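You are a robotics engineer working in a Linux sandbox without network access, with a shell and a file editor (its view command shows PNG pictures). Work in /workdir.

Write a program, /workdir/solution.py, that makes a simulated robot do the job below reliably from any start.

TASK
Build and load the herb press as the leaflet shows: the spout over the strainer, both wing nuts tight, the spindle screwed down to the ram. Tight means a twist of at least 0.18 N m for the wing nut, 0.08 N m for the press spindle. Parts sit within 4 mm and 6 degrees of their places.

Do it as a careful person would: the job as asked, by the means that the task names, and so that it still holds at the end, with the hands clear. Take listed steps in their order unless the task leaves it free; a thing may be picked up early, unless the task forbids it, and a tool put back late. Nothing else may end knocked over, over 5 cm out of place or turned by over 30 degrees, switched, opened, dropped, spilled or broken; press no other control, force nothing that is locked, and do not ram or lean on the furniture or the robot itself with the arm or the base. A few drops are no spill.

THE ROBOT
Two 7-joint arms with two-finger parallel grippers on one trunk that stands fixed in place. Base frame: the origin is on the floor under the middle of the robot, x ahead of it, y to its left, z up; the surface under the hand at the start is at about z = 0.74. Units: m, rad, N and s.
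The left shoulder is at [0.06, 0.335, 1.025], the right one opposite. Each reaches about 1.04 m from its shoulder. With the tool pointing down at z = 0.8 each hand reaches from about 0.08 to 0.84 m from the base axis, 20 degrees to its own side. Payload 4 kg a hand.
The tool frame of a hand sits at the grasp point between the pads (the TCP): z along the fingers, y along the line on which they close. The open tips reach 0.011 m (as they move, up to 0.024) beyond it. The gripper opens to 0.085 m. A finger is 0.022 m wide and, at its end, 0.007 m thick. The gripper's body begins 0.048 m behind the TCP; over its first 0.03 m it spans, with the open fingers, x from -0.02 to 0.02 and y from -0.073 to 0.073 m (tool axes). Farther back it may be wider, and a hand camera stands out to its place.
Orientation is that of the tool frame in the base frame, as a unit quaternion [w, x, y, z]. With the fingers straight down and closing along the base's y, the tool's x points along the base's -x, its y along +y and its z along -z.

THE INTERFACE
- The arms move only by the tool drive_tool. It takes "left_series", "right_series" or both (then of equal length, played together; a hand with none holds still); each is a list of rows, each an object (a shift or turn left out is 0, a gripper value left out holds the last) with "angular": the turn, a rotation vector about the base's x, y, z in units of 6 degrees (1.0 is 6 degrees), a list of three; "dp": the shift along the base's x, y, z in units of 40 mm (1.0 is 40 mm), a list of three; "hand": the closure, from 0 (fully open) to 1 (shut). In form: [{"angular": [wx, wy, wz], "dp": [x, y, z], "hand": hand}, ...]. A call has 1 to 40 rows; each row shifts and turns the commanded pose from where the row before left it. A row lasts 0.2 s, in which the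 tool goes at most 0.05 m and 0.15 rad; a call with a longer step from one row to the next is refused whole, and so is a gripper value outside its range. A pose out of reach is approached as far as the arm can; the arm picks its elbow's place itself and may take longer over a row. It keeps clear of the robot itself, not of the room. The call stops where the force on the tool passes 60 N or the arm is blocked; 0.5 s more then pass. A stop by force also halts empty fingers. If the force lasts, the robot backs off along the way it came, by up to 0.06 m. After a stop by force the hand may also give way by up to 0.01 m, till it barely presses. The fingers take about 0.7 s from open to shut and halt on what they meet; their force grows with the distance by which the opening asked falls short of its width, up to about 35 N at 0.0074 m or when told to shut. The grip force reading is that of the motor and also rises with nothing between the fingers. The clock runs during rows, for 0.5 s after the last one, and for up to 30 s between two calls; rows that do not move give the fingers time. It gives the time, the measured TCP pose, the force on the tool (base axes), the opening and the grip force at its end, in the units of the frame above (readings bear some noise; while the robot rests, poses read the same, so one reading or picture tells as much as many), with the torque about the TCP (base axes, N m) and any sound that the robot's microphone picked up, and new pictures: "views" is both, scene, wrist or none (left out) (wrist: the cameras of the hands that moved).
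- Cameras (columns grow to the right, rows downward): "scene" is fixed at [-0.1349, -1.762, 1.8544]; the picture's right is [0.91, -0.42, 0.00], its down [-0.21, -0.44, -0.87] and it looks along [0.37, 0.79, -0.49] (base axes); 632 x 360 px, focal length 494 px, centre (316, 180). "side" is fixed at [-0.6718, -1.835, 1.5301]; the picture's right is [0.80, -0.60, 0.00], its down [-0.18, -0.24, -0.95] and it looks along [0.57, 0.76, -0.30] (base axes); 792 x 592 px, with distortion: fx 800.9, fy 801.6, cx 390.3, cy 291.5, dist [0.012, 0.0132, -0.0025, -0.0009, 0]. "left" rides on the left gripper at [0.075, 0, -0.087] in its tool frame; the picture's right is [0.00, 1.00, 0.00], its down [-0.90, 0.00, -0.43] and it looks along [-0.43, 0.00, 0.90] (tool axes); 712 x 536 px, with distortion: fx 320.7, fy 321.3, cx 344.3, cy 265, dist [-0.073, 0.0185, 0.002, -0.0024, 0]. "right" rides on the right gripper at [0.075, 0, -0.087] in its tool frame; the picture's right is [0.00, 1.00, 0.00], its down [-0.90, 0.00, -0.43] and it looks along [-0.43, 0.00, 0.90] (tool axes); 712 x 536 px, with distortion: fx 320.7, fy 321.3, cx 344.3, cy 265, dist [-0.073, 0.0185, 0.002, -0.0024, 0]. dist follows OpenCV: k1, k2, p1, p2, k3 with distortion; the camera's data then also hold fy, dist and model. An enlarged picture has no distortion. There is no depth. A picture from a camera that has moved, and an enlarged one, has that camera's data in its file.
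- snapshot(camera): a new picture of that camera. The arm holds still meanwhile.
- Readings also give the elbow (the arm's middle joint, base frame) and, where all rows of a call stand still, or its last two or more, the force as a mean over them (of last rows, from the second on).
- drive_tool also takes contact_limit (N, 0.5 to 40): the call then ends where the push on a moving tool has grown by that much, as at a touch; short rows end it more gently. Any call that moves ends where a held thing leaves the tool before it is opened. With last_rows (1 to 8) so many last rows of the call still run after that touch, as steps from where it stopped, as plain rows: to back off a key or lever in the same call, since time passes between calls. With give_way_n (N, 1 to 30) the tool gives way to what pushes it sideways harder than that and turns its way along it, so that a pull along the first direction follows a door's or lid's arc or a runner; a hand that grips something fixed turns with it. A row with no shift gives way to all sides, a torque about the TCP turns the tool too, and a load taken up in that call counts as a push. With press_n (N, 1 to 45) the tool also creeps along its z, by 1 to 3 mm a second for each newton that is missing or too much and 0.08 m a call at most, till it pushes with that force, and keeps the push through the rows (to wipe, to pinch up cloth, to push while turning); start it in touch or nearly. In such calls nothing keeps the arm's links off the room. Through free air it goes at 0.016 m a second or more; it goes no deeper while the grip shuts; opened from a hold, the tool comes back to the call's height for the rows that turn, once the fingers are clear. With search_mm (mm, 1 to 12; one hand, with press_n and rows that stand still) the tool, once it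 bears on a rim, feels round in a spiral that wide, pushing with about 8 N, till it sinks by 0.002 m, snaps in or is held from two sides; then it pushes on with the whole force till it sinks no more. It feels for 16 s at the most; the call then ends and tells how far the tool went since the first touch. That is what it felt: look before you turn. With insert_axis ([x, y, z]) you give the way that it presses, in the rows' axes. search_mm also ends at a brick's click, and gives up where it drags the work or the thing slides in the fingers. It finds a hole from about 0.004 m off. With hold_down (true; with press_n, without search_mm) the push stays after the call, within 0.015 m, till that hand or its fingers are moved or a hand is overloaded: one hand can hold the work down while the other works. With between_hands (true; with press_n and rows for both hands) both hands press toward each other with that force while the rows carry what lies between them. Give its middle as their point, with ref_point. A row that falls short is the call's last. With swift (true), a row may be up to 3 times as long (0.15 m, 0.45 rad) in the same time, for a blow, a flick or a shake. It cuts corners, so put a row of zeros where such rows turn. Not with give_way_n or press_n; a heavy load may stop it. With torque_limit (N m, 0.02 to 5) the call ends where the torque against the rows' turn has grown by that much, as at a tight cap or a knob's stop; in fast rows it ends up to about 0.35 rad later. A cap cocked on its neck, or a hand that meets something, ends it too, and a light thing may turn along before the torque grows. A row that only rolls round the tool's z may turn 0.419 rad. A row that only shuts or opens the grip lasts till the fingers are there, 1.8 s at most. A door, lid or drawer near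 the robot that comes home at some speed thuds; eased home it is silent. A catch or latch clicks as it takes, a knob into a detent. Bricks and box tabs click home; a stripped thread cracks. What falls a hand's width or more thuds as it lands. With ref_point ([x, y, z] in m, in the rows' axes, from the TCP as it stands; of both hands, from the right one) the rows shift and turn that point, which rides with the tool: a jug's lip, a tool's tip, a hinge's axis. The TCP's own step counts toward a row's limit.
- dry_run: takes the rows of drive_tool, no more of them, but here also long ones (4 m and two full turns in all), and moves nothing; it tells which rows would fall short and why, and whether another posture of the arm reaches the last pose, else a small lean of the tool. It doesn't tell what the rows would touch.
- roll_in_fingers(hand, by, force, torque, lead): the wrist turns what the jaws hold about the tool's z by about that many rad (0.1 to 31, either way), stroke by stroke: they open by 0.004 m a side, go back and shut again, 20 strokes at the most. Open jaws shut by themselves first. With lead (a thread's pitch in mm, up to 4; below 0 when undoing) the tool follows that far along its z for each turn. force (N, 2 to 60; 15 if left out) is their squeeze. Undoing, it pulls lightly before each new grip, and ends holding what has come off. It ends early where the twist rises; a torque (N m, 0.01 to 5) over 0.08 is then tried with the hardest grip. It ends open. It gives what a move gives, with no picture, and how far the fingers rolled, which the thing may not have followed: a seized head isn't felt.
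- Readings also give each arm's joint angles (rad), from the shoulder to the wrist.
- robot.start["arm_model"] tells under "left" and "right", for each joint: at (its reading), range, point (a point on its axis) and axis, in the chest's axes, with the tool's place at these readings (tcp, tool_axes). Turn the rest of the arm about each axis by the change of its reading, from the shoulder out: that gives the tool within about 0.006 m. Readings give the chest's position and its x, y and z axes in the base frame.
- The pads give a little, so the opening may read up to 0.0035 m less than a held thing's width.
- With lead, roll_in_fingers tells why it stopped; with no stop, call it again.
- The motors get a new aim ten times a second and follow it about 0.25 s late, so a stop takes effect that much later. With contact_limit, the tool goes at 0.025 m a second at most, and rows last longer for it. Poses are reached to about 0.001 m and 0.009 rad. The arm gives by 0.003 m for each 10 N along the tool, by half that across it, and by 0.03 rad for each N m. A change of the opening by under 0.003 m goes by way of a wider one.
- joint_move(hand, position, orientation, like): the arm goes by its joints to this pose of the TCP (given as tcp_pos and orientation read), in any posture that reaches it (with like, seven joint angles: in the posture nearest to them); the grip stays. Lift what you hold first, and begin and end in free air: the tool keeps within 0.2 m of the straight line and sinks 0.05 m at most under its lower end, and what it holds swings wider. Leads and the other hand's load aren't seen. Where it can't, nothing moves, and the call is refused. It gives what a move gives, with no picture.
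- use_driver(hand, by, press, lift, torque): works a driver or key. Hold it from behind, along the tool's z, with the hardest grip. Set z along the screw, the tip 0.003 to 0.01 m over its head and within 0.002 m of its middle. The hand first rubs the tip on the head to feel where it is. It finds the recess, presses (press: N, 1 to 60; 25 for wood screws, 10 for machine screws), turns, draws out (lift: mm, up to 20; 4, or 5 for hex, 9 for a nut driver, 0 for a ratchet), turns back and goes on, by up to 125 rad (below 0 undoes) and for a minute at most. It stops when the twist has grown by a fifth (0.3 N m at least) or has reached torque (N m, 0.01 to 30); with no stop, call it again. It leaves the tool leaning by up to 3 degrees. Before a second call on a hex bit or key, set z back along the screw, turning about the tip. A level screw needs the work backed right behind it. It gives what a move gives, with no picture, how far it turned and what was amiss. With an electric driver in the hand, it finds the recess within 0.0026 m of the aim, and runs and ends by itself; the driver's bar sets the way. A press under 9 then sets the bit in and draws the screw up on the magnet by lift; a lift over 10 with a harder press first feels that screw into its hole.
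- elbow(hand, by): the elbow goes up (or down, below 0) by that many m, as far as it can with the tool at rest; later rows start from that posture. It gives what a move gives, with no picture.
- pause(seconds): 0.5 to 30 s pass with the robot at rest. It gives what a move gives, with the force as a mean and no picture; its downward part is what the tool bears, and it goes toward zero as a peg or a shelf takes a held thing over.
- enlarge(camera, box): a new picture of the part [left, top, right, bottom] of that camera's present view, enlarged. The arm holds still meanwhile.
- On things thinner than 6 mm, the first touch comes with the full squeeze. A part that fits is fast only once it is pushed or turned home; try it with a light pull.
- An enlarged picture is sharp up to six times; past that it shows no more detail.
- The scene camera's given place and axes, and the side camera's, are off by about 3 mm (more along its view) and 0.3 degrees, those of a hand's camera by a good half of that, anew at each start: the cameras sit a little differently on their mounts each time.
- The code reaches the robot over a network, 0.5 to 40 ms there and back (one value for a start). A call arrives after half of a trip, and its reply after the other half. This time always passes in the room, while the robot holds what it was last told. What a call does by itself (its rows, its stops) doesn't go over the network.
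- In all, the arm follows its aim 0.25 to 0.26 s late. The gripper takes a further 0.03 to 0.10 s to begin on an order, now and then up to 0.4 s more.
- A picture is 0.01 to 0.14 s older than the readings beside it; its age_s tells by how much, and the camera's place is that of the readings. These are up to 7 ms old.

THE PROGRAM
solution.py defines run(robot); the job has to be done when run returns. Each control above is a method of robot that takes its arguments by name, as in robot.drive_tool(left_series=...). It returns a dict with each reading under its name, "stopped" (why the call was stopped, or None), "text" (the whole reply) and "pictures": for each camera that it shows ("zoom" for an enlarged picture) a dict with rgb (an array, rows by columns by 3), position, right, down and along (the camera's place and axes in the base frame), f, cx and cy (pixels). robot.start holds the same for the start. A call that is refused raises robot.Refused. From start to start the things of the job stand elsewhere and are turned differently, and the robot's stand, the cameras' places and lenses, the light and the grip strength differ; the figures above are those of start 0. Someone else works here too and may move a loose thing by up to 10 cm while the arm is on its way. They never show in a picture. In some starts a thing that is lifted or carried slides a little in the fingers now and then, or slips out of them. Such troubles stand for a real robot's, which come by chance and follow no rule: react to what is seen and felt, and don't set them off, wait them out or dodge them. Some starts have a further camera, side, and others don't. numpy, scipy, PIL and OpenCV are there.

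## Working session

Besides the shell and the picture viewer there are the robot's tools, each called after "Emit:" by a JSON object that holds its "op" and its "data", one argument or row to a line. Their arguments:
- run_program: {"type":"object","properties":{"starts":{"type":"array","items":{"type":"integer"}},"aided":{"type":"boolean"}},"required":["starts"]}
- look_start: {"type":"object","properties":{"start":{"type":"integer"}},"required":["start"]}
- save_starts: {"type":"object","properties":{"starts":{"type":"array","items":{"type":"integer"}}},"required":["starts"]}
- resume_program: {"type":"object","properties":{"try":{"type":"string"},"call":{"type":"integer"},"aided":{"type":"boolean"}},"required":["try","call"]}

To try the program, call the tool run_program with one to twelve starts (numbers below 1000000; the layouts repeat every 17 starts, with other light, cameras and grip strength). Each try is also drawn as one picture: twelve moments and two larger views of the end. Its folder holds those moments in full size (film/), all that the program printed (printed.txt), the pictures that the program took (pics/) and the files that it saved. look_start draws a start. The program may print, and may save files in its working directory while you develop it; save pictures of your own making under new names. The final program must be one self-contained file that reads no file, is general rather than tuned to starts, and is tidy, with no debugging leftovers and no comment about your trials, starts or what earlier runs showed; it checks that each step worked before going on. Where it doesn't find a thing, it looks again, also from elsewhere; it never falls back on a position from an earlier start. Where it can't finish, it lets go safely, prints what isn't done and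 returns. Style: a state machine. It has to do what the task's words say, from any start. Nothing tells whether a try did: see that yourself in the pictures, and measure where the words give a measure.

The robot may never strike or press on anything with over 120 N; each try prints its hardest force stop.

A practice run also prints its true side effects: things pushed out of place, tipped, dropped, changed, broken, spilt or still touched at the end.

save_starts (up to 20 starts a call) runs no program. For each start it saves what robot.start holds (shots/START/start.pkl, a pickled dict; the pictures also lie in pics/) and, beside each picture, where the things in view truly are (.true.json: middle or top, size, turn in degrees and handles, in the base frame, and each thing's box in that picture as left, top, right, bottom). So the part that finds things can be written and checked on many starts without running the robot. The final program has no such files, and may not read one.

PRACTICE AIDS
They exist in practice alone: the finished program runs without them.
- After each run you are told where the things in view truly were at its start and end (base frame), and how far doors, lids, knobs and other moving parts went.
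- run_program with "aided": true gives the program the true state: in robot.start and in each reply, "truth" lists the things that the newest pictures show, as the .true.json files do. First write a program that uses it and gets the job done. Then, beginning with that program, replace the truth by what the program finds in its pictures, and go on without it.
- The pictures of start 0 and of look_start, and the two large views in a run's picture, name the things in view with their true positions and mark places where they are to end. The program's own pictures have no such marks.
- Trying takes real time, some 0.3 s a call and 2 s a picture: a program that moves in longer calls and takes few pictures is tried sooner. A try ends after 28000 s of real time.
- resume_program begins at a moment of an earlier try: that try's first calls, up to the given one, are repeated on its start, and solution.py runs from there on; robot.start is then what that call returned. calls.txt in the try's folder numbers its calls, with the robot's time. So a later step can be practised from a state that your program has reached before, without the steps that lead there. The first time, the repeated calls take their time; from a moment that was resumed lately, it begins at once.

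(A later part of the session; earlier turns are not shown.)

```bash
cd /workdir && wc -l src/*.py dev/*.py tools/*.py && cat src/70_job.py
```

```text
    97 src/10_geom.py
   196 src/20_shapes.py
   187 src/30_parts.py
   207 src/40_view.py
   212 src/45_search.py
   181 src/50_arm.py
   193 src/60_plan.py
   538 src/70_job.py
  1167 dev/built.py
    31 dev/collar_test.py
    13 dev/e1.py
    86 dev/hooks.py
   108 dev/mini.py
   154 dev/p1.py
    33 dev/pan_test.py
    20 dev/survey_run.py
    26 dev/t1.py
    27 dev/t10.py
    15 dev/t11.py
    18 dev/t12.py
    18 dev/t13.py
    15 dev/t14.py
    31 dev/t15.py
    12 dev/t16.py
    39 dev/t2.py
    37 dev/t20.py
    24 dev/t21.py
    22 dev/t22.py
    20 dev/t23.py
    15 dev/t24.py
    40 dev/t3.py
    27 dev/t4.py
    37 dev/t5.py
    20 dev/t6.py
    28 dev/t7.py
    27 dev/t8.py
    33 dev/t9.py
    15 dev/true_job.py
    11 tools/ed.py
    76 tools/lib.py
    11 tools/mk.py
    11 tools/sheet.py
    16 tools/truth.py
    35 tools/vt.py
  4129 total


# ---------------------------------------------------------------- the job

class State(Enum):
    SURVEY = auto()
    FIND = auto()
    CHOOSE = auto()
    APPROACH = auto()
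    GRASP = auto()
    CARRY = auto()
    SET_DOWN = auto()
    ALIGN = auto()
    INSERT = auto()
    START_THREAD = auto()
    REGRIP = auto()
    SCREW = auto()
    TIGHTEN = auto()
    CHECK = auto()
    RECOVER = auto()
    FINISH = auto()


# Where the hands stand to look over the table: x, the lean outward in degrees, and y of the left and the right hand.
STATIONS = ((0.40, 0, 0.14, -0.44), (0.40, 0, 0.44, -0.14), (0.62, 10, 0.44, -0.14), (0.62, 10, 0.14, -0.44))
OTHER_STATIONS = ((0.32, -8, 0.30, -0.30), (0.52, 4, 0.52, -0.02), (0.70, 16, 0.30, -0.30), (0.52, 4, 0.02, -0.52))
SEARCH_ORDER = (TEAL_TRAY, CREAM_TRAY, LEAFLET, PAN, BEAM, DISC, SPINDLE, BAG, STRAINER, CUP, BASKET, RAM, COLLAR, NUT)
DETOUR = 20
MOST_SETBACKS = 9


class Job:
    """The state machine. Each state is a method that gives the next state."""

    def __init__(self, robot):
        self.robot = robot
        self.arms = [Arm(robot, "left"), Arm(robot, "right")]
        self.steps = leaflet_steps()
        self.things, self.table, self.frame = [], None, None
        self.arm = self.step = self.thing = self.grip = self.taking = self.place = None
        self.direct, self.holding, self.setbacks = True, False, 0
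        self.turned = self.idle_force = self.idle_twist = None

    def run(self, state=State.SURVEY):
        while state:
            checkpoint(self, state)  # dev
            try:
                state = getattr(self, state.name.lower())()
            except (Setback, self.robot.Refused) as setback:
                print(f"{state.name.lower()}: {setback}")
                self.setbacks += 1
                state = State.RECOVER if self.setbacks < MOST_SETBACKS else State.FINISH

    # What is known about the table

    def others(self, *but):
        return [(thing.kind.shape, thing.pose) for thing in self.things if thing not in but]

    def loose(self, kind):
        return [thing for thing in self.things if thing.kind is kind and not thing.seated]

    def missing(self, kind):
        return kind.count - sum(thing.kind is kind for thing in self.things)

    def seat(self, step):
        """Where a step's part belongs."""
        seat = self.frame.pose @ flat(np.array([*step.spot, step.height]) * MM)
        for thing in self.things:
            if thing.seated and thing.kind is step.guide:
                seat.p[:2] = thing.pose.p[:2]
        return seat

    def seats(self, step):
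        """All the poses in which a step's part may meet its seat."""
        return alike(self.seat(step), 0 if step.pitch else step.kind.fold)

    def move_frame(self, pose):
        change = pose @ self.frame.pose.inverse()
        for thing in self.things:
            if thing.seated or thing is self.frame:
                thing.pose = change @ thing.pose

    def take_stock(self, views, region=WHOLE_TABLE):
        """Search the views for all that is missing."""
        for kind in filter(self.missing, SEARCH_ORDER):
            for merit, pose in search(kind, views, self.others(), self.table, region, self.missing(kind)):
                note("found", kind.name, merit, pose.p, round(pose.yaw / DEG), round(angle_between(pose.axis, EZ) / DEG))  # dev
                self.things.append(Thing(kind, pose, [view for view in views if view.inside(view.project(pose.p))]))

    def search_near(self, thing, views):
        """Look for a thing round where it was; tells whether it was found."""
        but = [other for other in self.things if other is thing or thing is self.frame and other.seated]
        region = (thing.pose.p[:2] - 0.14, thing.pose.p[:2] + 0.14)
        for merit, pose in search(thing.kind, views, self.others(*but), self.table, region):
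            note("found again", thing.kind.name, merit, pose.p, (pose.p - thing.pose.p) / MM)  # dev
            if thing is self.frame:
                self.move_frame(pose)
            thing.pose, thing.views = pose, list(views)
            return True
        return False

    def review(self, view):
        """Follow the things in a wide picture that are no longer where they were."""
        for thing in self.things:
            if not thing.seated and not (self.holding and thing is self.thing):
                merit, sight = quality(thing.kind.shape, thing.pose, [view], self.others(thing))
                in_view = view.inside(view.project(thing.pose(thing.kind.shape.skin(0.02)))).mean() > 0.8
                if in_view and sight > 0.9 and merit < 0.4 * thing.kind.least:
                    note("poor", thing.kind.name, merit, sight)  # dev
                    self.search_near(thing, [view])

    def sight(self, thing):
        """Fit a loose thing to a new close picture; tells whether it is there."""
        kind, others = thing.kind, self.others(thing)
        view = self.arm.look(thing.middle, kind.shape.radius + 0.015)
        merit, anew = settle(kind, thing.pose, [view], others, 2.5, 4)
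        note("sight", kind.name, merit, (anew.p - thing.pose.p) / MM)  # dev
        if merit < 0.6 * kind.least:
            show("missed", view, kind, anew, others)  # dev
            return False
        thing.views = thing.views + [view]
        thing.pose = fit_resting(kind, thing.pose, thing.views, others)
        if quality(kind.shape, thing.pose, [view], others)[0] < 0.7 * merit:
            thing.views, thing.pose = [view], fit_resting(kind, anew, [view], others)
        note("   at", thing.pose.p, "yaw %.1f" % (thing.pose.yaw / DEG), "tilt", angle_between(thing.pose.axis, EZ) / DEG, "views", len(thing.views), quality(kind.shape, thing.pose, [view], others)[0])  # dev
        show("sight", view, kind, thing.pose, others)  # dev
        return True

    def sight_frame(self):
        """Fit the frame to a new picture."""
        view, others = self.arm.look(self.frame.middle - 0.03 * EZ, 0.13), self.others(self.frame)
        pose = refine(FRAME.shape, self.frame.pose, [view], others, freedom((4, 4, 0), (0, 0, 2)))
        merit = quality(FRAME.shape, pose, [view], others)[0]
        note("frame", merit, (pose.p - self.frame.pose.p) / MM, (pose.yaw - self.frame.pose.yaw) / DEG)  # dev
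        show("frame", view, FRAME, pose, others)  # dev
        if merit > FRAME.least:
            self.move_frame(pose)
        elif self.search_near(self.frame, [view, self.arm.look()]):
            raise Setback("the press frame has moved")

    def sight_load(self):
        """Fit the held thing to a new picture: it may sit a little off in the fingers, or have slid."""
        arm, thing, shape = self.arm, self.thing, self.thing.kind.shape
        self.check_hold()
        view, others = arm.look(thing.middle, shape.radius + 0.012), self.others(thing)
        expected = view.tool @ self.grip.pose.inverse()
        lean, twist = bool(thing.kind.slack[1]), bool(thing.kind.fold)
        firm = freedom((1, 0.5, 0.7), (0.5 * lean, 1 * lean, 2 * twist), view.tool.R)
        slack = freedom((3, 0.5, 5), (1 * lean, 7 * lean, 4 * twist), view.tool.R)
        fits = [refine(shape, expected, [view], others, firm),
                refine(shape, seek(shape, expected, [view], others, slack, 5), [view], others, firm)]
        merits = [agreement(shape, pose, [view], others) for pose in fits]
        thing.pose = fits[int(merits[1] > 1.3 * merits[0] + 0.05)]
        note("load", merits, *[((f.p - expected.p) @ view.tool.R / MM, rotvec(f.R @ expected.R.T) @ view.tool.R / DEG) for f in fits])  # dev
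        show("load", view, thing.kind, thing.pose, others, expected=expected)  # dev
        self.grip = Grip(thing.pose.inverse() @ view.tool, self.grip.width, 0)

    def has_hold(self):
        return self.holding and self.arm.gap > self.grip.width - 5 * MM

    def check_hold(self):
        self.thing.pose = self.arm.tool @ self.grip.pose.inverse()
        if not self.has_hold():
            raise Setback(f"the {self.thing.kind.name} has left the fingers")

    # Moving about

    def look_over_table(self, stations):
        views = []
        for x, lean, *ys in stations:
            goals = [Pose((x, y, 1.09), rot(-EY * lean * DEG) @ DOWN) for y in ys]
            series = [arm.rows(arm.sweep(arm.tool, goal)) for arm, goal in zip(self.arms, goals)]
            length = max(map(len, series)) + 2
            left, right = ([Arm.opening(OPEN)] + rows + [{}] * (length - len(rows)) for rows in series)
            for first in range(0, length + 1, 40):
                reply = self.robot.drive_tool(left_series=left[first:first + 40], right_series=right[first:first + 40])
                if any([arm.read(reply) for arm in self.arms]):
                    raise Setback(f"the arms were stopped: {reply['stopped']}")
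            note("both", *[(a.tool.p, a.joints) for a in self.arms])  # dev
            views += [arm.look(box=(110, 0, 602, 370)) for arm in self.arms]
        return views

    def travel(self, arm, goal, gap=None):
        """Take a hand, with what it holds, over everything to the goal."""
        loaded = self.holding and arm is self.arm
        points = thin(hand_points(max(arm.gap, gap or 0)), 1600)
        if loaded:
            points = np.vstack([points, self.grip.pose.local(self.thing.kind.shape.skin(6 * MM))])
        goal = arm.within_reach(goal)
        arm.follow(route(arm, goal, points, self.others(*[self.thing] * loaded)), gap)
        arm.go(goal, 4 * MM)

    def park(self, arm):
        goal = arm.rolled((0.41, 0.53 * arm.side, 1.06), 1.5)
        if np.linalg.norm(arm.tool.p - goal.p) > 0.02:
            self.travel(arm, goal)

    def use(self, arm):
        self.arm = arm
        self.park(self.arms[arm is self.arms[0]])

    def rise(self, height):
        arm = self.arm
        arm.follow([arm.within_reach(arm.tool.shifted(t * height * EZ), FARTHEST - 0.015 * t) for t in (0.25, 0.5, 1)])

    def let_go(self):
        """Open the fingers a little and draw them up clear of the thing."""
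        arm, shape = self.arm, self.thing.kind.shape
        arm.set_gap(self.grip.width + 9 * MM)
        self.holding = False
        self.rise(max(self.thing.pose.p[2] + shape.bounds[1, 2] + 0.055 - arm.tool.p[2], 0.03))

    def lower(self, force):
        """Lower the held part until it bears; gives how far it stayed above its place."""
        arm, goal = self.arm, self.place @ self.grip.pose
        arm.feel(EZ * (goal.p[2] - 4 * MM - arm.tool.p[2]), force)
        self.check_hold()
        note("lowered", (arm.tool.p - goal.p) / MM)  # dev
        return arm.tool.p[2] - goal.p[2]

    # Planning

    def plan(self, steps, things):
        """Pick the step, the part, the arm and the grip that are easiest together."""
        def cost_of(option):
            step, thing, arm, grip = option
            others = self.others(thing)
            taking, way = plan_taking(arm, thing, grip, others)
            if taking == math.inf:
                return taking
            placing = plan_placing(arm, grip, self.seats(step), others, step)[0]
            ways[option] = way, placing < DETOUR
            return taking + min(placing, DETOUR)

        ways = {}
        options = [(option[3].cost + 0.3 * (option[2] is not self.arm), option)
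                   for option in product(steps, things, self.arms, grips(things[0].kind))]
        cost, option = cheapest(options, cost_of)
        if option is None:
            raise Setback(f"there is no way to take hold of the {things[0].kind.name}")
        self.step, self.thing, arm, self.grip = option
        self.taking, self.direct = ways[option]
        note("plan", arm.hand, "cost", cost, "grip", self.grip.cost, self.grip.width, "direct", self.direct, "open", self.taking[1], "yaw", self.taking[0].yaw / DEG, "lean", angle_between(self.taking[0].axis, -EZ) / DEG)  # dev
        self.use(arm)

    def free_place(self):
        """A clear place that the hand reaches and from which the part can be taken well to its seat."""
        others, seat = self.others(self.thing), self.seat(self.step)
        ease = {arm: arm.strain(arm.rolled(seat.p + 0.03 * EZ, 0)) for arm in self.arms}
        options = []
        for cost, spot in free_spots(self.thing.kind.shape, self.table, others):
            retaking = min(ease[arm] + arm.strain(arm.rolled(spot + 0.03 * EZ, 0)) for arm in self.arms)
            leaving = self.arm.strain(self.arm.rolled(spot + 0.03 * EZ, 0))
            options.append((cost + retaking + leaving + 3 * np.linalg.norm(spot - seat.p), flat(spot)))
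        options.sort(key=lambda entry: entry[0])
        plans = [(cost, *plan_placing(self.arm, self.grip, alike(spot, 0), others)) for cost, spot in options[:60:5]]
        place = min(plans, key=lambda plan: plan[0] + plan[1], default=[None])[-1]
        if place is None:
            raise Setback(f"there is no free place to set the {self.thing.kind.name} down")
        return place

    def over_part(self, gap):
        """The planned grasp, raised until the fingertips are this far over the part."""
        tool, top = self.taking[0], self.thing.pose(self.thing.kind.shape.skin(0.01))[:, 2].max()
        return tool.shifted(EZ * max(top + gap + 0.024 - tool.p[2], 0.01))

    def over_place(self, gap):
        """The tool's pose with the held part this far over where it first meets its place."""
        return (self.place @ self.grip.pose).shifted(EZ * (gap + self.direct * self.step.entry * MM))

    def aim_at_seat(self):
        """Aim the held part at its seat, turned as little as may be; tells whether the hand can take it there."""
        held, step = upright(self.thing.pose), self.step
        self.place = Pose(self.seat(step).p, held.R)
        if step.kind.fold and not step.pitch:
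            self.place = min(self.seats(step), key=lambda seat: abs(wrap(seat.yaw - held.yaw)))
        return plan_placing(self.arm, self.grip, [self.place], self.others(self.thing), step)[0] < math.inf

    # The states

    def survey(self):
        """Look over the whole table, set the cameras true on the frame, and find everything."""
        for arm in self.arms:
            arm.straighten(Pose((0.4, 0.3 * arm.side, 1.12), DOWN))
        views = self.look_over_table(OTHER_STATIONS if self.setbacks % 2 else STATIONS)
        for arm in self.arms:
            arm.wood = wood_tone([view for view in views if view.arm is arm])
        self.table = table_outline(views)
        found = search(FRAME, views, [], self.table)
        if not found:
            raise Setback("the press frame is not to be seen")
        frame = Thing(FRAME, found[0][1])
        self.things, fits = [frame], []
        for arm in self.arms:
            self.use(arm)
            for roll in (2.1, 0, -2.1):
                self.travel(arm, arm.rolled((*frame.pose.p[:2], 0.99), roll))
                views.append(arm.look(frame.middle - 0.03 * EZ, 0.13))
            fits.append(calibrate(arm, FRAME.shape, frame.pose, [view for view in views if view.arm is arm], []))
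            note("calibrated", fits[-1].p, fits[-1].yaw / DEG, arm.mount_error.p / MM, rotvec(arm.mount_error.R) / DEG, arm.mount.p)  # dev
        frame.pose, self.frame = mean_pose(fits), frame
        self.take_stock(views)
        return State.FIND if any(map(self.missing, PARTS)) else State.CHOOSE

    def find(self):
        """Look again for what is missing: round where the part in hand was last, then over the whole table."""
        arm, lost, self.thing = self.arm, self.thing, None
        if lost in self.things and not lost.seated:
            self.things.remove(lost)
            views, last = [], lost.pose.p
            for roll in (1.5, -1.5):
                self.travel(arm, arm.rolled((*last[:2], 1.02), roll), OPEN)
                views.append(arm.look())
                self.review(views[-1])
            self.take_stock(views, (last[:2] - 0.16, last[:2] + 0.16))
            if not self.missing(lost.kind):
                return State.CHOOSE
        for arm in self.arms:
            self.park(arm)
        self.take_stock(self.look_over_table(STATIONS if self.setbacks % 2 else OTHER_STATIONS))
        if self.step and not self.loose(self.step.kind):
            raise Setback(f"the {self.step.kind.name} is not to be seen")
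        return State.CHOOSE

    def choose(self):
        """Take up the leaflet's next step."""
        to_do = [step for step in self.steps if not step.thing]
        if not to_do:
            return State.FINISH
        self.step, kind = to_do[0], to_do[0].kind
        if not self.loose(kind):
            return State.FIND
        self.plan([step for step in to_do if step.kind is kind], self.loose(kind))
        return State.APPROACH

    def approach(self):
        """Go over the part and see that it, and what is round it, is still there."""
        arm, was = self.arm, self.thing.pose
        self.travel(arm, self.over_part(0.06), self.taking[1])
        self.review(arm.look())
        if not self.sight(self.thing):
            return State.FIND
        self.plan([self.step], [self.thing])
        if np.linalg.norm(self.thing.pose.p - was.p) > 0.015 or arm is not self.arm:
            return State.APPROACH
        return State.GRASP

    def grasp(self):
        """Take a last close look, feel down round the part and close the fingers on it."""
        arm, thing = self.arm, self.thing
        was, (tool, opening) = thing.pose, self.taking
        self.travel(arm, self.over_part(0.012), opening)
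        if not self.sight(thing):
            return State.FIND
        if np.linalg.norm(thing.pose.p - was.p) > 4 * MM:
            return State.APPROACH
        tool = thing.pose @ was.inverse() @ tool
        arm.go(arm.within_reach(tool.shifted(EZ * (arm.tool.p[2] - tool.p[2])), FARTHEST), 1 * MM)
        if arm.drive(arm.rows([tool], 3.5 * MM), contact_limit=4) and arm.tool.p[2] > tool.p[2] + 2.5 * MM:
            raise Setback(f"the fingers met something on their way down to the {thing.kind.name}")
        arm.set_gap(self.grip.width - 10 * MM)
        if abs(arm.gap - self.grip.width) > 4 * MM:
            raise Setback(f"the fingers did not close on the {thing.kind.name} as expected")
        off = tool.local(arm.tool.p) * [1, 0, 1]
        self.grip = Grip(self.grip.pose @ Pose(off), self.grip.width, 0)
        self.holding, thing.views = True, []
        return State.CARRY

    def carry(self):
        """Take the part over its seat or, where this grip will not do there, over a free place for a new one."""
        if self.direct:
            others = self.others(self.thing)
            cost, self.place = plan_placing(self.arm, self.grip, self.seats(self.step), others, self.step)
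            self.direct = cost < 2 * DETOUR
            note("aim", cost)  # dev
        if not self.direct:
            self.place = self.free_place()
        note("carry", self.direct, self.place.p, "tool yaw", (self.place @ self.grip.pose).yaw / DEG)  # dev
        self.travel(self.arm, self.over_place(0.02))
        return State.ALIGN if self.direct else State.SET_DOWN

    def set_down(self):
        self.sight_load()
        self.arm.go(self.over_place(8 * MM), 1.5 * MM)
        if self.lower(3) > 4 * MM:
            raise Setback(f"something lies where the {self.thing.kind.name} was to be set down")
        self.let_go()
        self.thing.pose = Pose([*self.thing.pose.p[:2], self.place.p[2]], upright(self.thing.pose).R)
        return State.CHOOSE

    def align(self):
        """Measure the frame and the held part, and bring the part just over its seat."""
        arm = self.arm
        self.check_hold()
        self.sight_frame()
        for close in (False, True, True):
            self.sight_load()
            if not self.aim_at_seat():
                raise Setback(f"the {self.thing.kind.name} sits badly in the fingers")
            goal = self.over_place(3 * MM)
            there = close and np.linalg.norm(goal.p - arm.tool.p) < 2.5 * MM
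            arm.go(goal, 0.4 * MM if there else 1.5 * MM)
            if there:
                break
        return State.START_THREAD if self.step.pitch else State.INSERT

    def insert(self):
        """Lower the part onto its seat; where it catches on a rim, feel for the way in."""
        arm, step = self.arm, self.step
        short = self.lower(4)
        if short > 2.5 * MM and step.entry > 1:
            arm.drive([{}] * 5, press_n=8, search_mm=3, insert_axis=[0, 0, -1])
            self.check_hold()
            short = self.thing.pose.p[2] - self.place.p[2]
            note("searched", (self.thing.pose.p - self.place.p) / MM)  # dev
        if short > max(4, 0.4 * step.entry) * MM:
            raise Setback(f"the {step.kind.name} does not go home")
        self.let_go()
        return State.CHECK

    def start_thread(self):
        """Set the part on its thread, turn it in under a light push, and try it with a light pull."""
        arm, step = self.arm, self.step
        self.idle_force, self.idle_twist = arm.force, arm.moment[2]
        self.lower(3)
        angle, height = arm.spin_left(-1), arm.tool.p[2]
        turns = np.linspace(0, angle, 2 + int(angle / 0.14))[1:]
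        arm.drive(arm.rows([arm.steady.turned(-EZ * turn, self.thing.pose.p) for turn in turns]),
                  press_n=3, insert_axis=[0, 0, -1])
        note("sank", (height - arm.tool.p[2]) / MM, "of", angle / 2 / math.pi * step.pitch)  # dev
        self.check_hold()
        if not arm.feel(3 * MM * EZ, 2.5, 0.5 * MM):
            raise Setback(f"the thread of the {step.kind.name} has not caught")
        self.turned = angle
        return State.REGRIP

    def screwed(self):
        """How far the part has gone down its thread, by the turns that it was given."""
        return min(self.turned / (2 * math.pi) * self.step.pitch, self.step.travel) * MM

    def regrip(self):
        """Open, turn the hand back, and take the part again, straight and in the middle."""
        arm, kind = self.arm, self.step.kind
        spare, tips = THREAD_HOLDS[kind]
        arm.set_gap(self.grip.width + spare * MM)
        height = self.place.p[2] - self.screwed() + tips * MM + fingertip(self.grip.width)
        arm.go(Pose([*self.place.p[:2], height], swing(arm.tool.axis, -EZ) @ arm.tool.R), 0.8 * MM)
        if arm.spin(math.pi if kind is NUT else arm.spin_left(1), 0.39):
            raise Setback(f"the fingers met something as they went back round the {kind.name}")
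        self.idle_force, self.idle_twist = arm.force, arm.moment[2]
        arm.set_gap(self.grip.width - 10 * MM)
        if abs(arm.gap - self.grip.width) > 4 * MM:
            raise Setback(f"the fingers did not close on the {kind.name} as expected")
        self.holding = True
        return State.SCREW

    def turn(self, angle, step, **options):
        """Turn the held part clockwise along its thread; gives the reason where that was stopped."""
        arm, yaw = self.arm, self.arm.tool.yaw
        stopped = arm.spin(-angle, step, self.step.pitch * MM, **options)
        self.turned += (yaw - arm.tool.yaw + 0.3) % (2 * math.pi) - 0.3
        self.thing.pose = flat(self.place.p - self.screwed() * EZ, arm.tool.yaw)
        return stopped

    def screw(self):
        """One stroke of the wrist: brisk while the thread's end is far, slow near it."""
        arm, step = self.arm, self.step
        far = (step.travel / step.pitch - 0.5) * 2 * math.pi - self.turned
        if far < -8 * math.pi:
            raise Setback(f"the {step.kind.name} turns without end")
        stopped = far > 0.3 and self.turn(min(far, arm.spin_left(-1)), 0.35, torque_limit=0.15)
        if not stopped and arm.spin_left(-1) > 0.3:
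            stopped = self.turn(arm.spin_left(-1), 0.1, torque_limit=0.12)
        note("turns", self.turned / 2 / math.pi, "F", arm.force - self.idle_force, "M", arm.moment[2] - self.idle_twist, stopped)  # dev
        return State.TIGHTEN if stopped else State.REGRIP

    def tighten(self):
        """Take up the play in the fingers, then go on in small steps until the twist is well over what counts."""
        arm, twist = self.arm, self.step.twist
        if self.turn(max(min(1, arm.spin_left(-1)), 0.04), 0.04, torque_limit=twist):
            for _ in range(8):
                self.turn(0.03, 0.03)
                note("twist", self.turned / 2 / math.pi, arm.moment[2] - self.idle_twist, arm.force - self.idle_force)  # dev
                if arm.moment[2] - self.idle_twist > twist:
                    self.let_go()
                    return State.CHECK
        return State.SCREW if arm.spin_left(-1) > 0.3 else State.REGRIP

    def check(self):
        """See that the part sits where it belongs."""
        arm, thing, step = self.arm, self.thing, self.step
        shape, others = thing.kind.shape, self.others(thing)
        seat = Pose(self.seat(step).p - step.travel * MM * EZ, upright(thing.pose).R)
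        view = arm.look(seat(shape.middle), shape.radius + 0.015)
        lean, twist = 1.5 * bool(thing.kind.slack[1]), 4 * bool(thing.kind.fold)
        if step.pitch:
            seat = seek(shape, seat, [view], others, freedom((0.5, 0.5, 0.5), (0, 0, 30)))
        pose = refine(shape, seat, [view], others, freedom((2, 2, 1), (lean, lean, twist)), (3, 2, 1.3, 0.8, 0.6, 0.5))
        merit = quality(shape, pose, [view], others)[0]
        note("check", agreement(shape, pose, [view], others), merit, (pose.p - seat.p) / MM, angle_between(pose.axis, EZ) / DEG, wrap(pose.yaw - self.frame.pose.yaw) / DEG)  # dev
        show("check", view, thing.kind, pose, others, expected=seat)  # dev
        thing.pose, thing.seated, step.thing = pose, True, thing
        self.turned, self.setbacks = None, 0
        print(f"the {thing.kind.name} is in place")
        return State.CHOOSE

    def recover(self):
        """Get the hand clear after a setback, and go on from what it now holds."""
        if not self.frame:
            return State.SURVEY
        if not self.thing or self.thing.seated:
            return State.CHOOSE
        if self.turned is not None:
            return State.REGRIP
        if self.has_hold():
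            self.rise(max(self.over_place(0.02).p[2] - self.arm.tool.p[2], 0.01))
            self.direct = self.direct and self.setbacks % 3 != 0
            return State.CARRY
        if not self.holding:
            self.arm.set_gap(self.taking[1])
        self.holding = False
        self.rise(0.06)
        return State.FIND

    def finish(self):
        """Let go, take the hands away and say what is left undone."""
        with suppress(Setback, self.robot.Refused):
            if self.holding:
                self.let_go()
            for arm in self.arms:
                self.park(arm)
        missing = [step.kind.name for step in self.steps if not step.thing]
        print("Not done: " + ", ".join(missing) if missing else "The press is built and loaded.")
        return None


def run(robot):
    Job(robot).run()
```

```bash
cd /workdir && cat src/10_geom.py src/50_arm.py
```

```text
import math
from contextlib import suppress
from dataclasses import dataclass, field
from enum import Enum, auto
from functools import cached_property, lru_cache
from itertools import islice, product

import cv2
import numpy as np
from scipy.spatial.transform import Rotation

MM = 0.001
DEG = math.pi / 180
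EX, EY, EZ = np.eye(3)
DOWN = np.diag([-1.0, 1.0, -1.0])
TABLE = 0.74


# ---------------------------------------------------------------- geometry

def unit(v):
    v = np.asarray(v, float)
    return v / np.maximum(np.linalg.norm(v, axis=-1, keepdims=True), 1e-12)


def rot(vector):
    return Rotation.from_rotvec(vector).as_matrix()


def rotvec(matrix):
    return Rotation.from_matrix(matrix).as_rotvec()


def wrap(angle):
    return (angle + math.pi) % (2 * math.pi) - math.pi


def angle_between(a, b):
    return math.acos(np.clip(unit(a) @ unit(b), -1, 1))


def swing(a, b):
    """The shortest rotation that takes direction a to direction b."""
    axis = np.cross(a, b)
    if np.linalg.norm(axis) < 1e-9:
        axis = np.cross(a, EX if abs(a[0]) < 0.9 else EY)
    return rot(unit(axis) * angle_between(a, b))


class Pose:
    """A place p and a rotation matrix R."""

    def __init__(self, p=(0, 0, 0), R=None):
        self.p = np.array(p, float)
        self.R = np.eye(3) if R is None else np.array(R, float)

    def __matmul__(self, other):
        return Pose(self.p + self.R @ other.p, self.R @ other.R)

    def __call__(self, points):
        return np.asarray(points) @ self.R.T + self.p

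    def local(self, points):
        return (np.asarray(points) - self.p) @ self.R

    def inverse(self):
        return Pose(-self.p @ self.R, self.R.T)

    def shifted(self, shift):
        return Pose(self.p + shift, self.R)

    def turned(self, vector, about=None):
        about = self.p if about is None else about
        turn = rot(vector)
        return Pose(about + turn @ (self.p - about), turn @ self.R)

    @property
    def axis(self):
        return self.R[:, 2]

    @property
    def yaw(self):
        """The heading of the y axis, counted from the base's y."""
        return math.atan2(-self.R[0, 1], self.R[1, 1])


def flat(p, yaw=0.0):
    return Pose(p, rot(EZ * yaw))


def upright(pose):
    return Pose(pose.p, swing(pose.axis, EZ) @ pose.R)


def mean_pose(poses):
    turns = Rotation.from_matrix([pose.R for pose in poses])
    return Pose(np.mean([pose.p for pose in poses], axis=0), turns.mean().as_matrix())


# ---------------------------------------------------------------- arms

OPEN = 0.085
WRIST = 0.3095
NEAREST, FARTHEST, EASY_REACH = 0.28, 0.731, 0.715
LAST_ROLL = 2.4
USUAL_POSTURE = [-0.4, 0.45, -1.0, 1.5, 0.4, 1.5, 2.5]
STILL = [{}, {}]


class Setback(Exception):
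    """Something did not go as planned."""


class Arm:
    """One arm, with its gripper and its camera."""

    def __init__(self, robot, hand):
        self.robot, self.hand = robot, hand
        self.side = 1 if hand == "left" else -1
        self.shoulder = np.add(robot.start["chest position"], [0.06, 0.335 * self.side, 0])
        self.lens = robot.start["pictures"][hand]
        self.mounts, self.mount, self.mount_error, self.wood = [], None, Pose(), None
        self.sway = np.zeros(3)
        self.read(robot.start)

    def read(self, reply):
        def reading(name):
            return np.array(reply[f"{self.hand}_{name}"])
        self.tool = Pose(reading("tcp_pos"), Rotation.from_quat(np.roll(reading("orientation"), -1)).as_matrix())
        self.gap, self.joints = float(reading("finger_gap")), reading("joint angles")
        self.force, self.moment = reading("ft_force"), reading("moment")
        self.reply = reply  # dev
        return reply["stopped"]

    def look(self, point=None, radius=0.05, box=None):
        """A picture of all that the camera sees, or of what lies within the radius of a point."""
        size = np.array(self.lens["rgb"].shape[1::-1])
        if point is not None:
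            x, y, depth = (self.tool @ self.mount).local(point)
            ray = np.array([x, y]) / max(depth, 0.03)
            middle = [self.lens["cx"], self.lens["cy"]] + self.lens["f"] * ray * (1 + self.lens["dist"][0] * ray @ ray)
            half = size * np.clip(self.lens["f"] * radius / max(depth, 0.03) / size[1], 0.1, 0.5)
            middle = np.clip(middle, half, size - half)
            box = [*(middle - half), *(middle + half)]
        reply = self.robot.enlarge(camera=self.hand, box=[int(v) for v in box or (0, 0, *size)])
        view = View(reply["pictures"]["zoom"], self)
        if len(self.mounts) < 30:
            self.mounts.append(self.tool.inverse() @ view.nominal)
            self.mount = mean_pose(self.mounts)
        self.tool = view.tool
        return view

    # What the arm can do

    def stretch(self, pose):
        """The line from the shoulder to the wrist."""
        return pose.p - WRIST * pose.axis - self.shoulder

    def heading(self, pose):
        x, y, _ = self.stretch(pose)
        return math.atan2(y, x)

    def roll(self, pose):
        """About where the last joint stands at this pose."""
        return wrap(2.9 + self.side * (self.heading(pose) - pose.yaw))

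    def rolled(self, point, roll):
        """The tool pointing down at a point, with the last joint at about this angle."""
        pose = Pose(point, DOWN)
        return pose.turned(EZ * self.side * (self.roll(pose) - roll))

    def strain(self, pose):
        """How awkward a pose is for this arm; infinite where it is out of reach."""
        length, across = np.linalg.norm(self.stretch(pose)), -self.side * pose.p[1]
        if not NEAREST < length < FARTHEST or across > 0.27:
            return math.inf
        return (max(length - 0.65, 0) / 0.045) ** 3 + (max(abs(self.roll(pose)) - 2, 0) / 0.45) ** 2 + (
            max(across, 0) / 0.15) ** 2

    def within_reach(self, pose, limit=EASY_REACH):
        """The pose, leaning as far as it must for the wrist to get there."""
        for _ in range(6):
            line = self.stretch(pose)
            excess = np.linalg.norm(line) - np.clip(np.linalg.norm(line), NEAREST, limit)
            lever = np.cross(pose.axis, unit(line))
            pose = pose.turned(lever * np.clip(excess / WRIST / max(lever @ lever, 0.1), -0.2, 0.2))
        return pose

    def sweep(self, start, goal):
        """Poses along the line from start to goal, turning the way that the last joint allows."""
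        left = start.R.T @ swing(goal.axis, start.axis) @ goal.R
        roll = math.atan2(left[1, 0], left[0, 0])
        last_joint = self.joints[6] + self.side * (self.heading(goal) - self.heading(self.tool) + roll)
        if abs(last_joint - 0.35) > math.pi and abs(roll) > 0.3:
            roll -= math.copysign(2 * math.pi, last_joint * self.side)
        turn = math.hypot(roll, angle_between(start.axis, goal.axis))
        count = math.ceil(max(np.linalg.norm(goal.p - start.p) / 0.04, turn / 0.13, 1))
        return [Pose(start.p + t * (goal.p - start.p),
                     swing(start.axis, start.axis + t * (goal.axis - start.axis)) @ start.R @ rot(EZ * roll * t))
                for t in np.arange(count + 1) / count]

    # Moving

    @property
    def steady(self):
        """The tool's pose without the little sway that differs from move to move."""
        return self.tool.shifted(-self.sway)

    def rows(self, poses, step=0.045, turn_step=0.145):
        """The rows that take the tool from where it stands through the poses."""
        rows = []
        for a, b in zip([self.steady, *poses], poses):
            shift, turn = b.p - a.p, rotvec(b.R @ a.R.T)
            count = math.ceil(max(np.linalg.norm(shift) / step, np.linalg.norm(turn) / turn_step, 1))
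            rows += [{"dp": (shift / count / 0.04).tolist(), "angular": (turn / count / (6 * DEG)).tolist()}] * count
        return rows

    @staticmethod
    def opening(gap):
        return {"hand": float(np.clip(1 - gap / OPEN, 0, 1))}

    def drive(self, rows, **options):
        """Play the rows; gives the reason where they were stopped."""
        for first in range(0, len(rows), 40):
            series = rows[first:first + 40]
            expected = self.steady.p + 0.04 * np.sum([row.get("dp", np.zeros(3)) for row in series], axis=0)
            stopped = self.read(self.robot.drive_tool(**{f"{self.hand}_series": series}, **options))
            off = self.tool.p - expected
            self.sway = 0.5 * off * (not stopped and np.linalg.norm(off) < 2 * MM)
            trace(self, len(rows), options)  # dev
            if stopped:
                return stopped
        return None

    def follow(self, poses, gap=None):
        """Move through free air, and come to rest."""
        rows = self.rows(poses) + STILL
        if gap is not None:
            rows[0] = rows[0] | self.opening(gap)
        stopped = self.drive(rows)
        if stopped:
            raise Setback(f"the {self.hand} arm was stopped: {stopped}")

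    def go(self, pose, within):
        """Move a short way to a pose, and correct what is left."""
        for _ in range(3):
            off = pose.p - self.steady.p
            if np.linalg.norm(off * [1, 1, 0.5]) < within and np.linalg.norm(rotvec(pose.R @ self.tool.R.T)) < 0.012:
                return
            self.follow([pose])
        if np.linalg.norm(pose.p - self.tool.p) > within + 3 * MM:
            raise Setback(f"the {self.hand} arm falls short")

    def feel(self, shift, force, step=1.5 * MM, **options):
        """Move by a shift until the tool meets this force; tells whether it did."""
        return bool(self.drive(self.rows([self.steady.shifted(shift)], step), contact_limit=force, **options))

    def set_gap(self, gap):
        self.drive([self.opening(gap)])

    def spin(self, angle, step, lead=0, **options):
        """Turn the upright tool anticlockwise, rising by the lead for each turn; gives the reason for a stop."""
        count = max(1, math.ceil(abs(angle) / step))
        row = {"angular": [0, 0, angle / count / (6 * DEG)], "dp": [0, 0, angle / count / (2 * math.pi) * lead / 0.04]}
        return self.drive([row] * count + [{}], **options)

    def spin_left(self, sense):
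        """How far the last joint still lets the tool turn anticlockwise (sense 1) or clockwise (sense -1)."""
        return LAST_ROLL + sense * self.side * self.joints[6]

    def straighten(self, pose):
        """Bring an arm whose shoulder or elbow is folded the other way into its usual posture."""
        if self.joints[1] < 0 or self.joints[2] > 0.5:
            orientation = np.roll(Rotation.from_matrix(pose.R).as_quat(), 1).tolist()
            with suppress(self.robot.Refused):
                self.read(self.robot.joint_move(hand=self.hand, position=pose.p.tolist(), orientation=orientation,
                                                like=USUAL_POSTURE))
                trace(self, 0, "joint_move")  # dev
```

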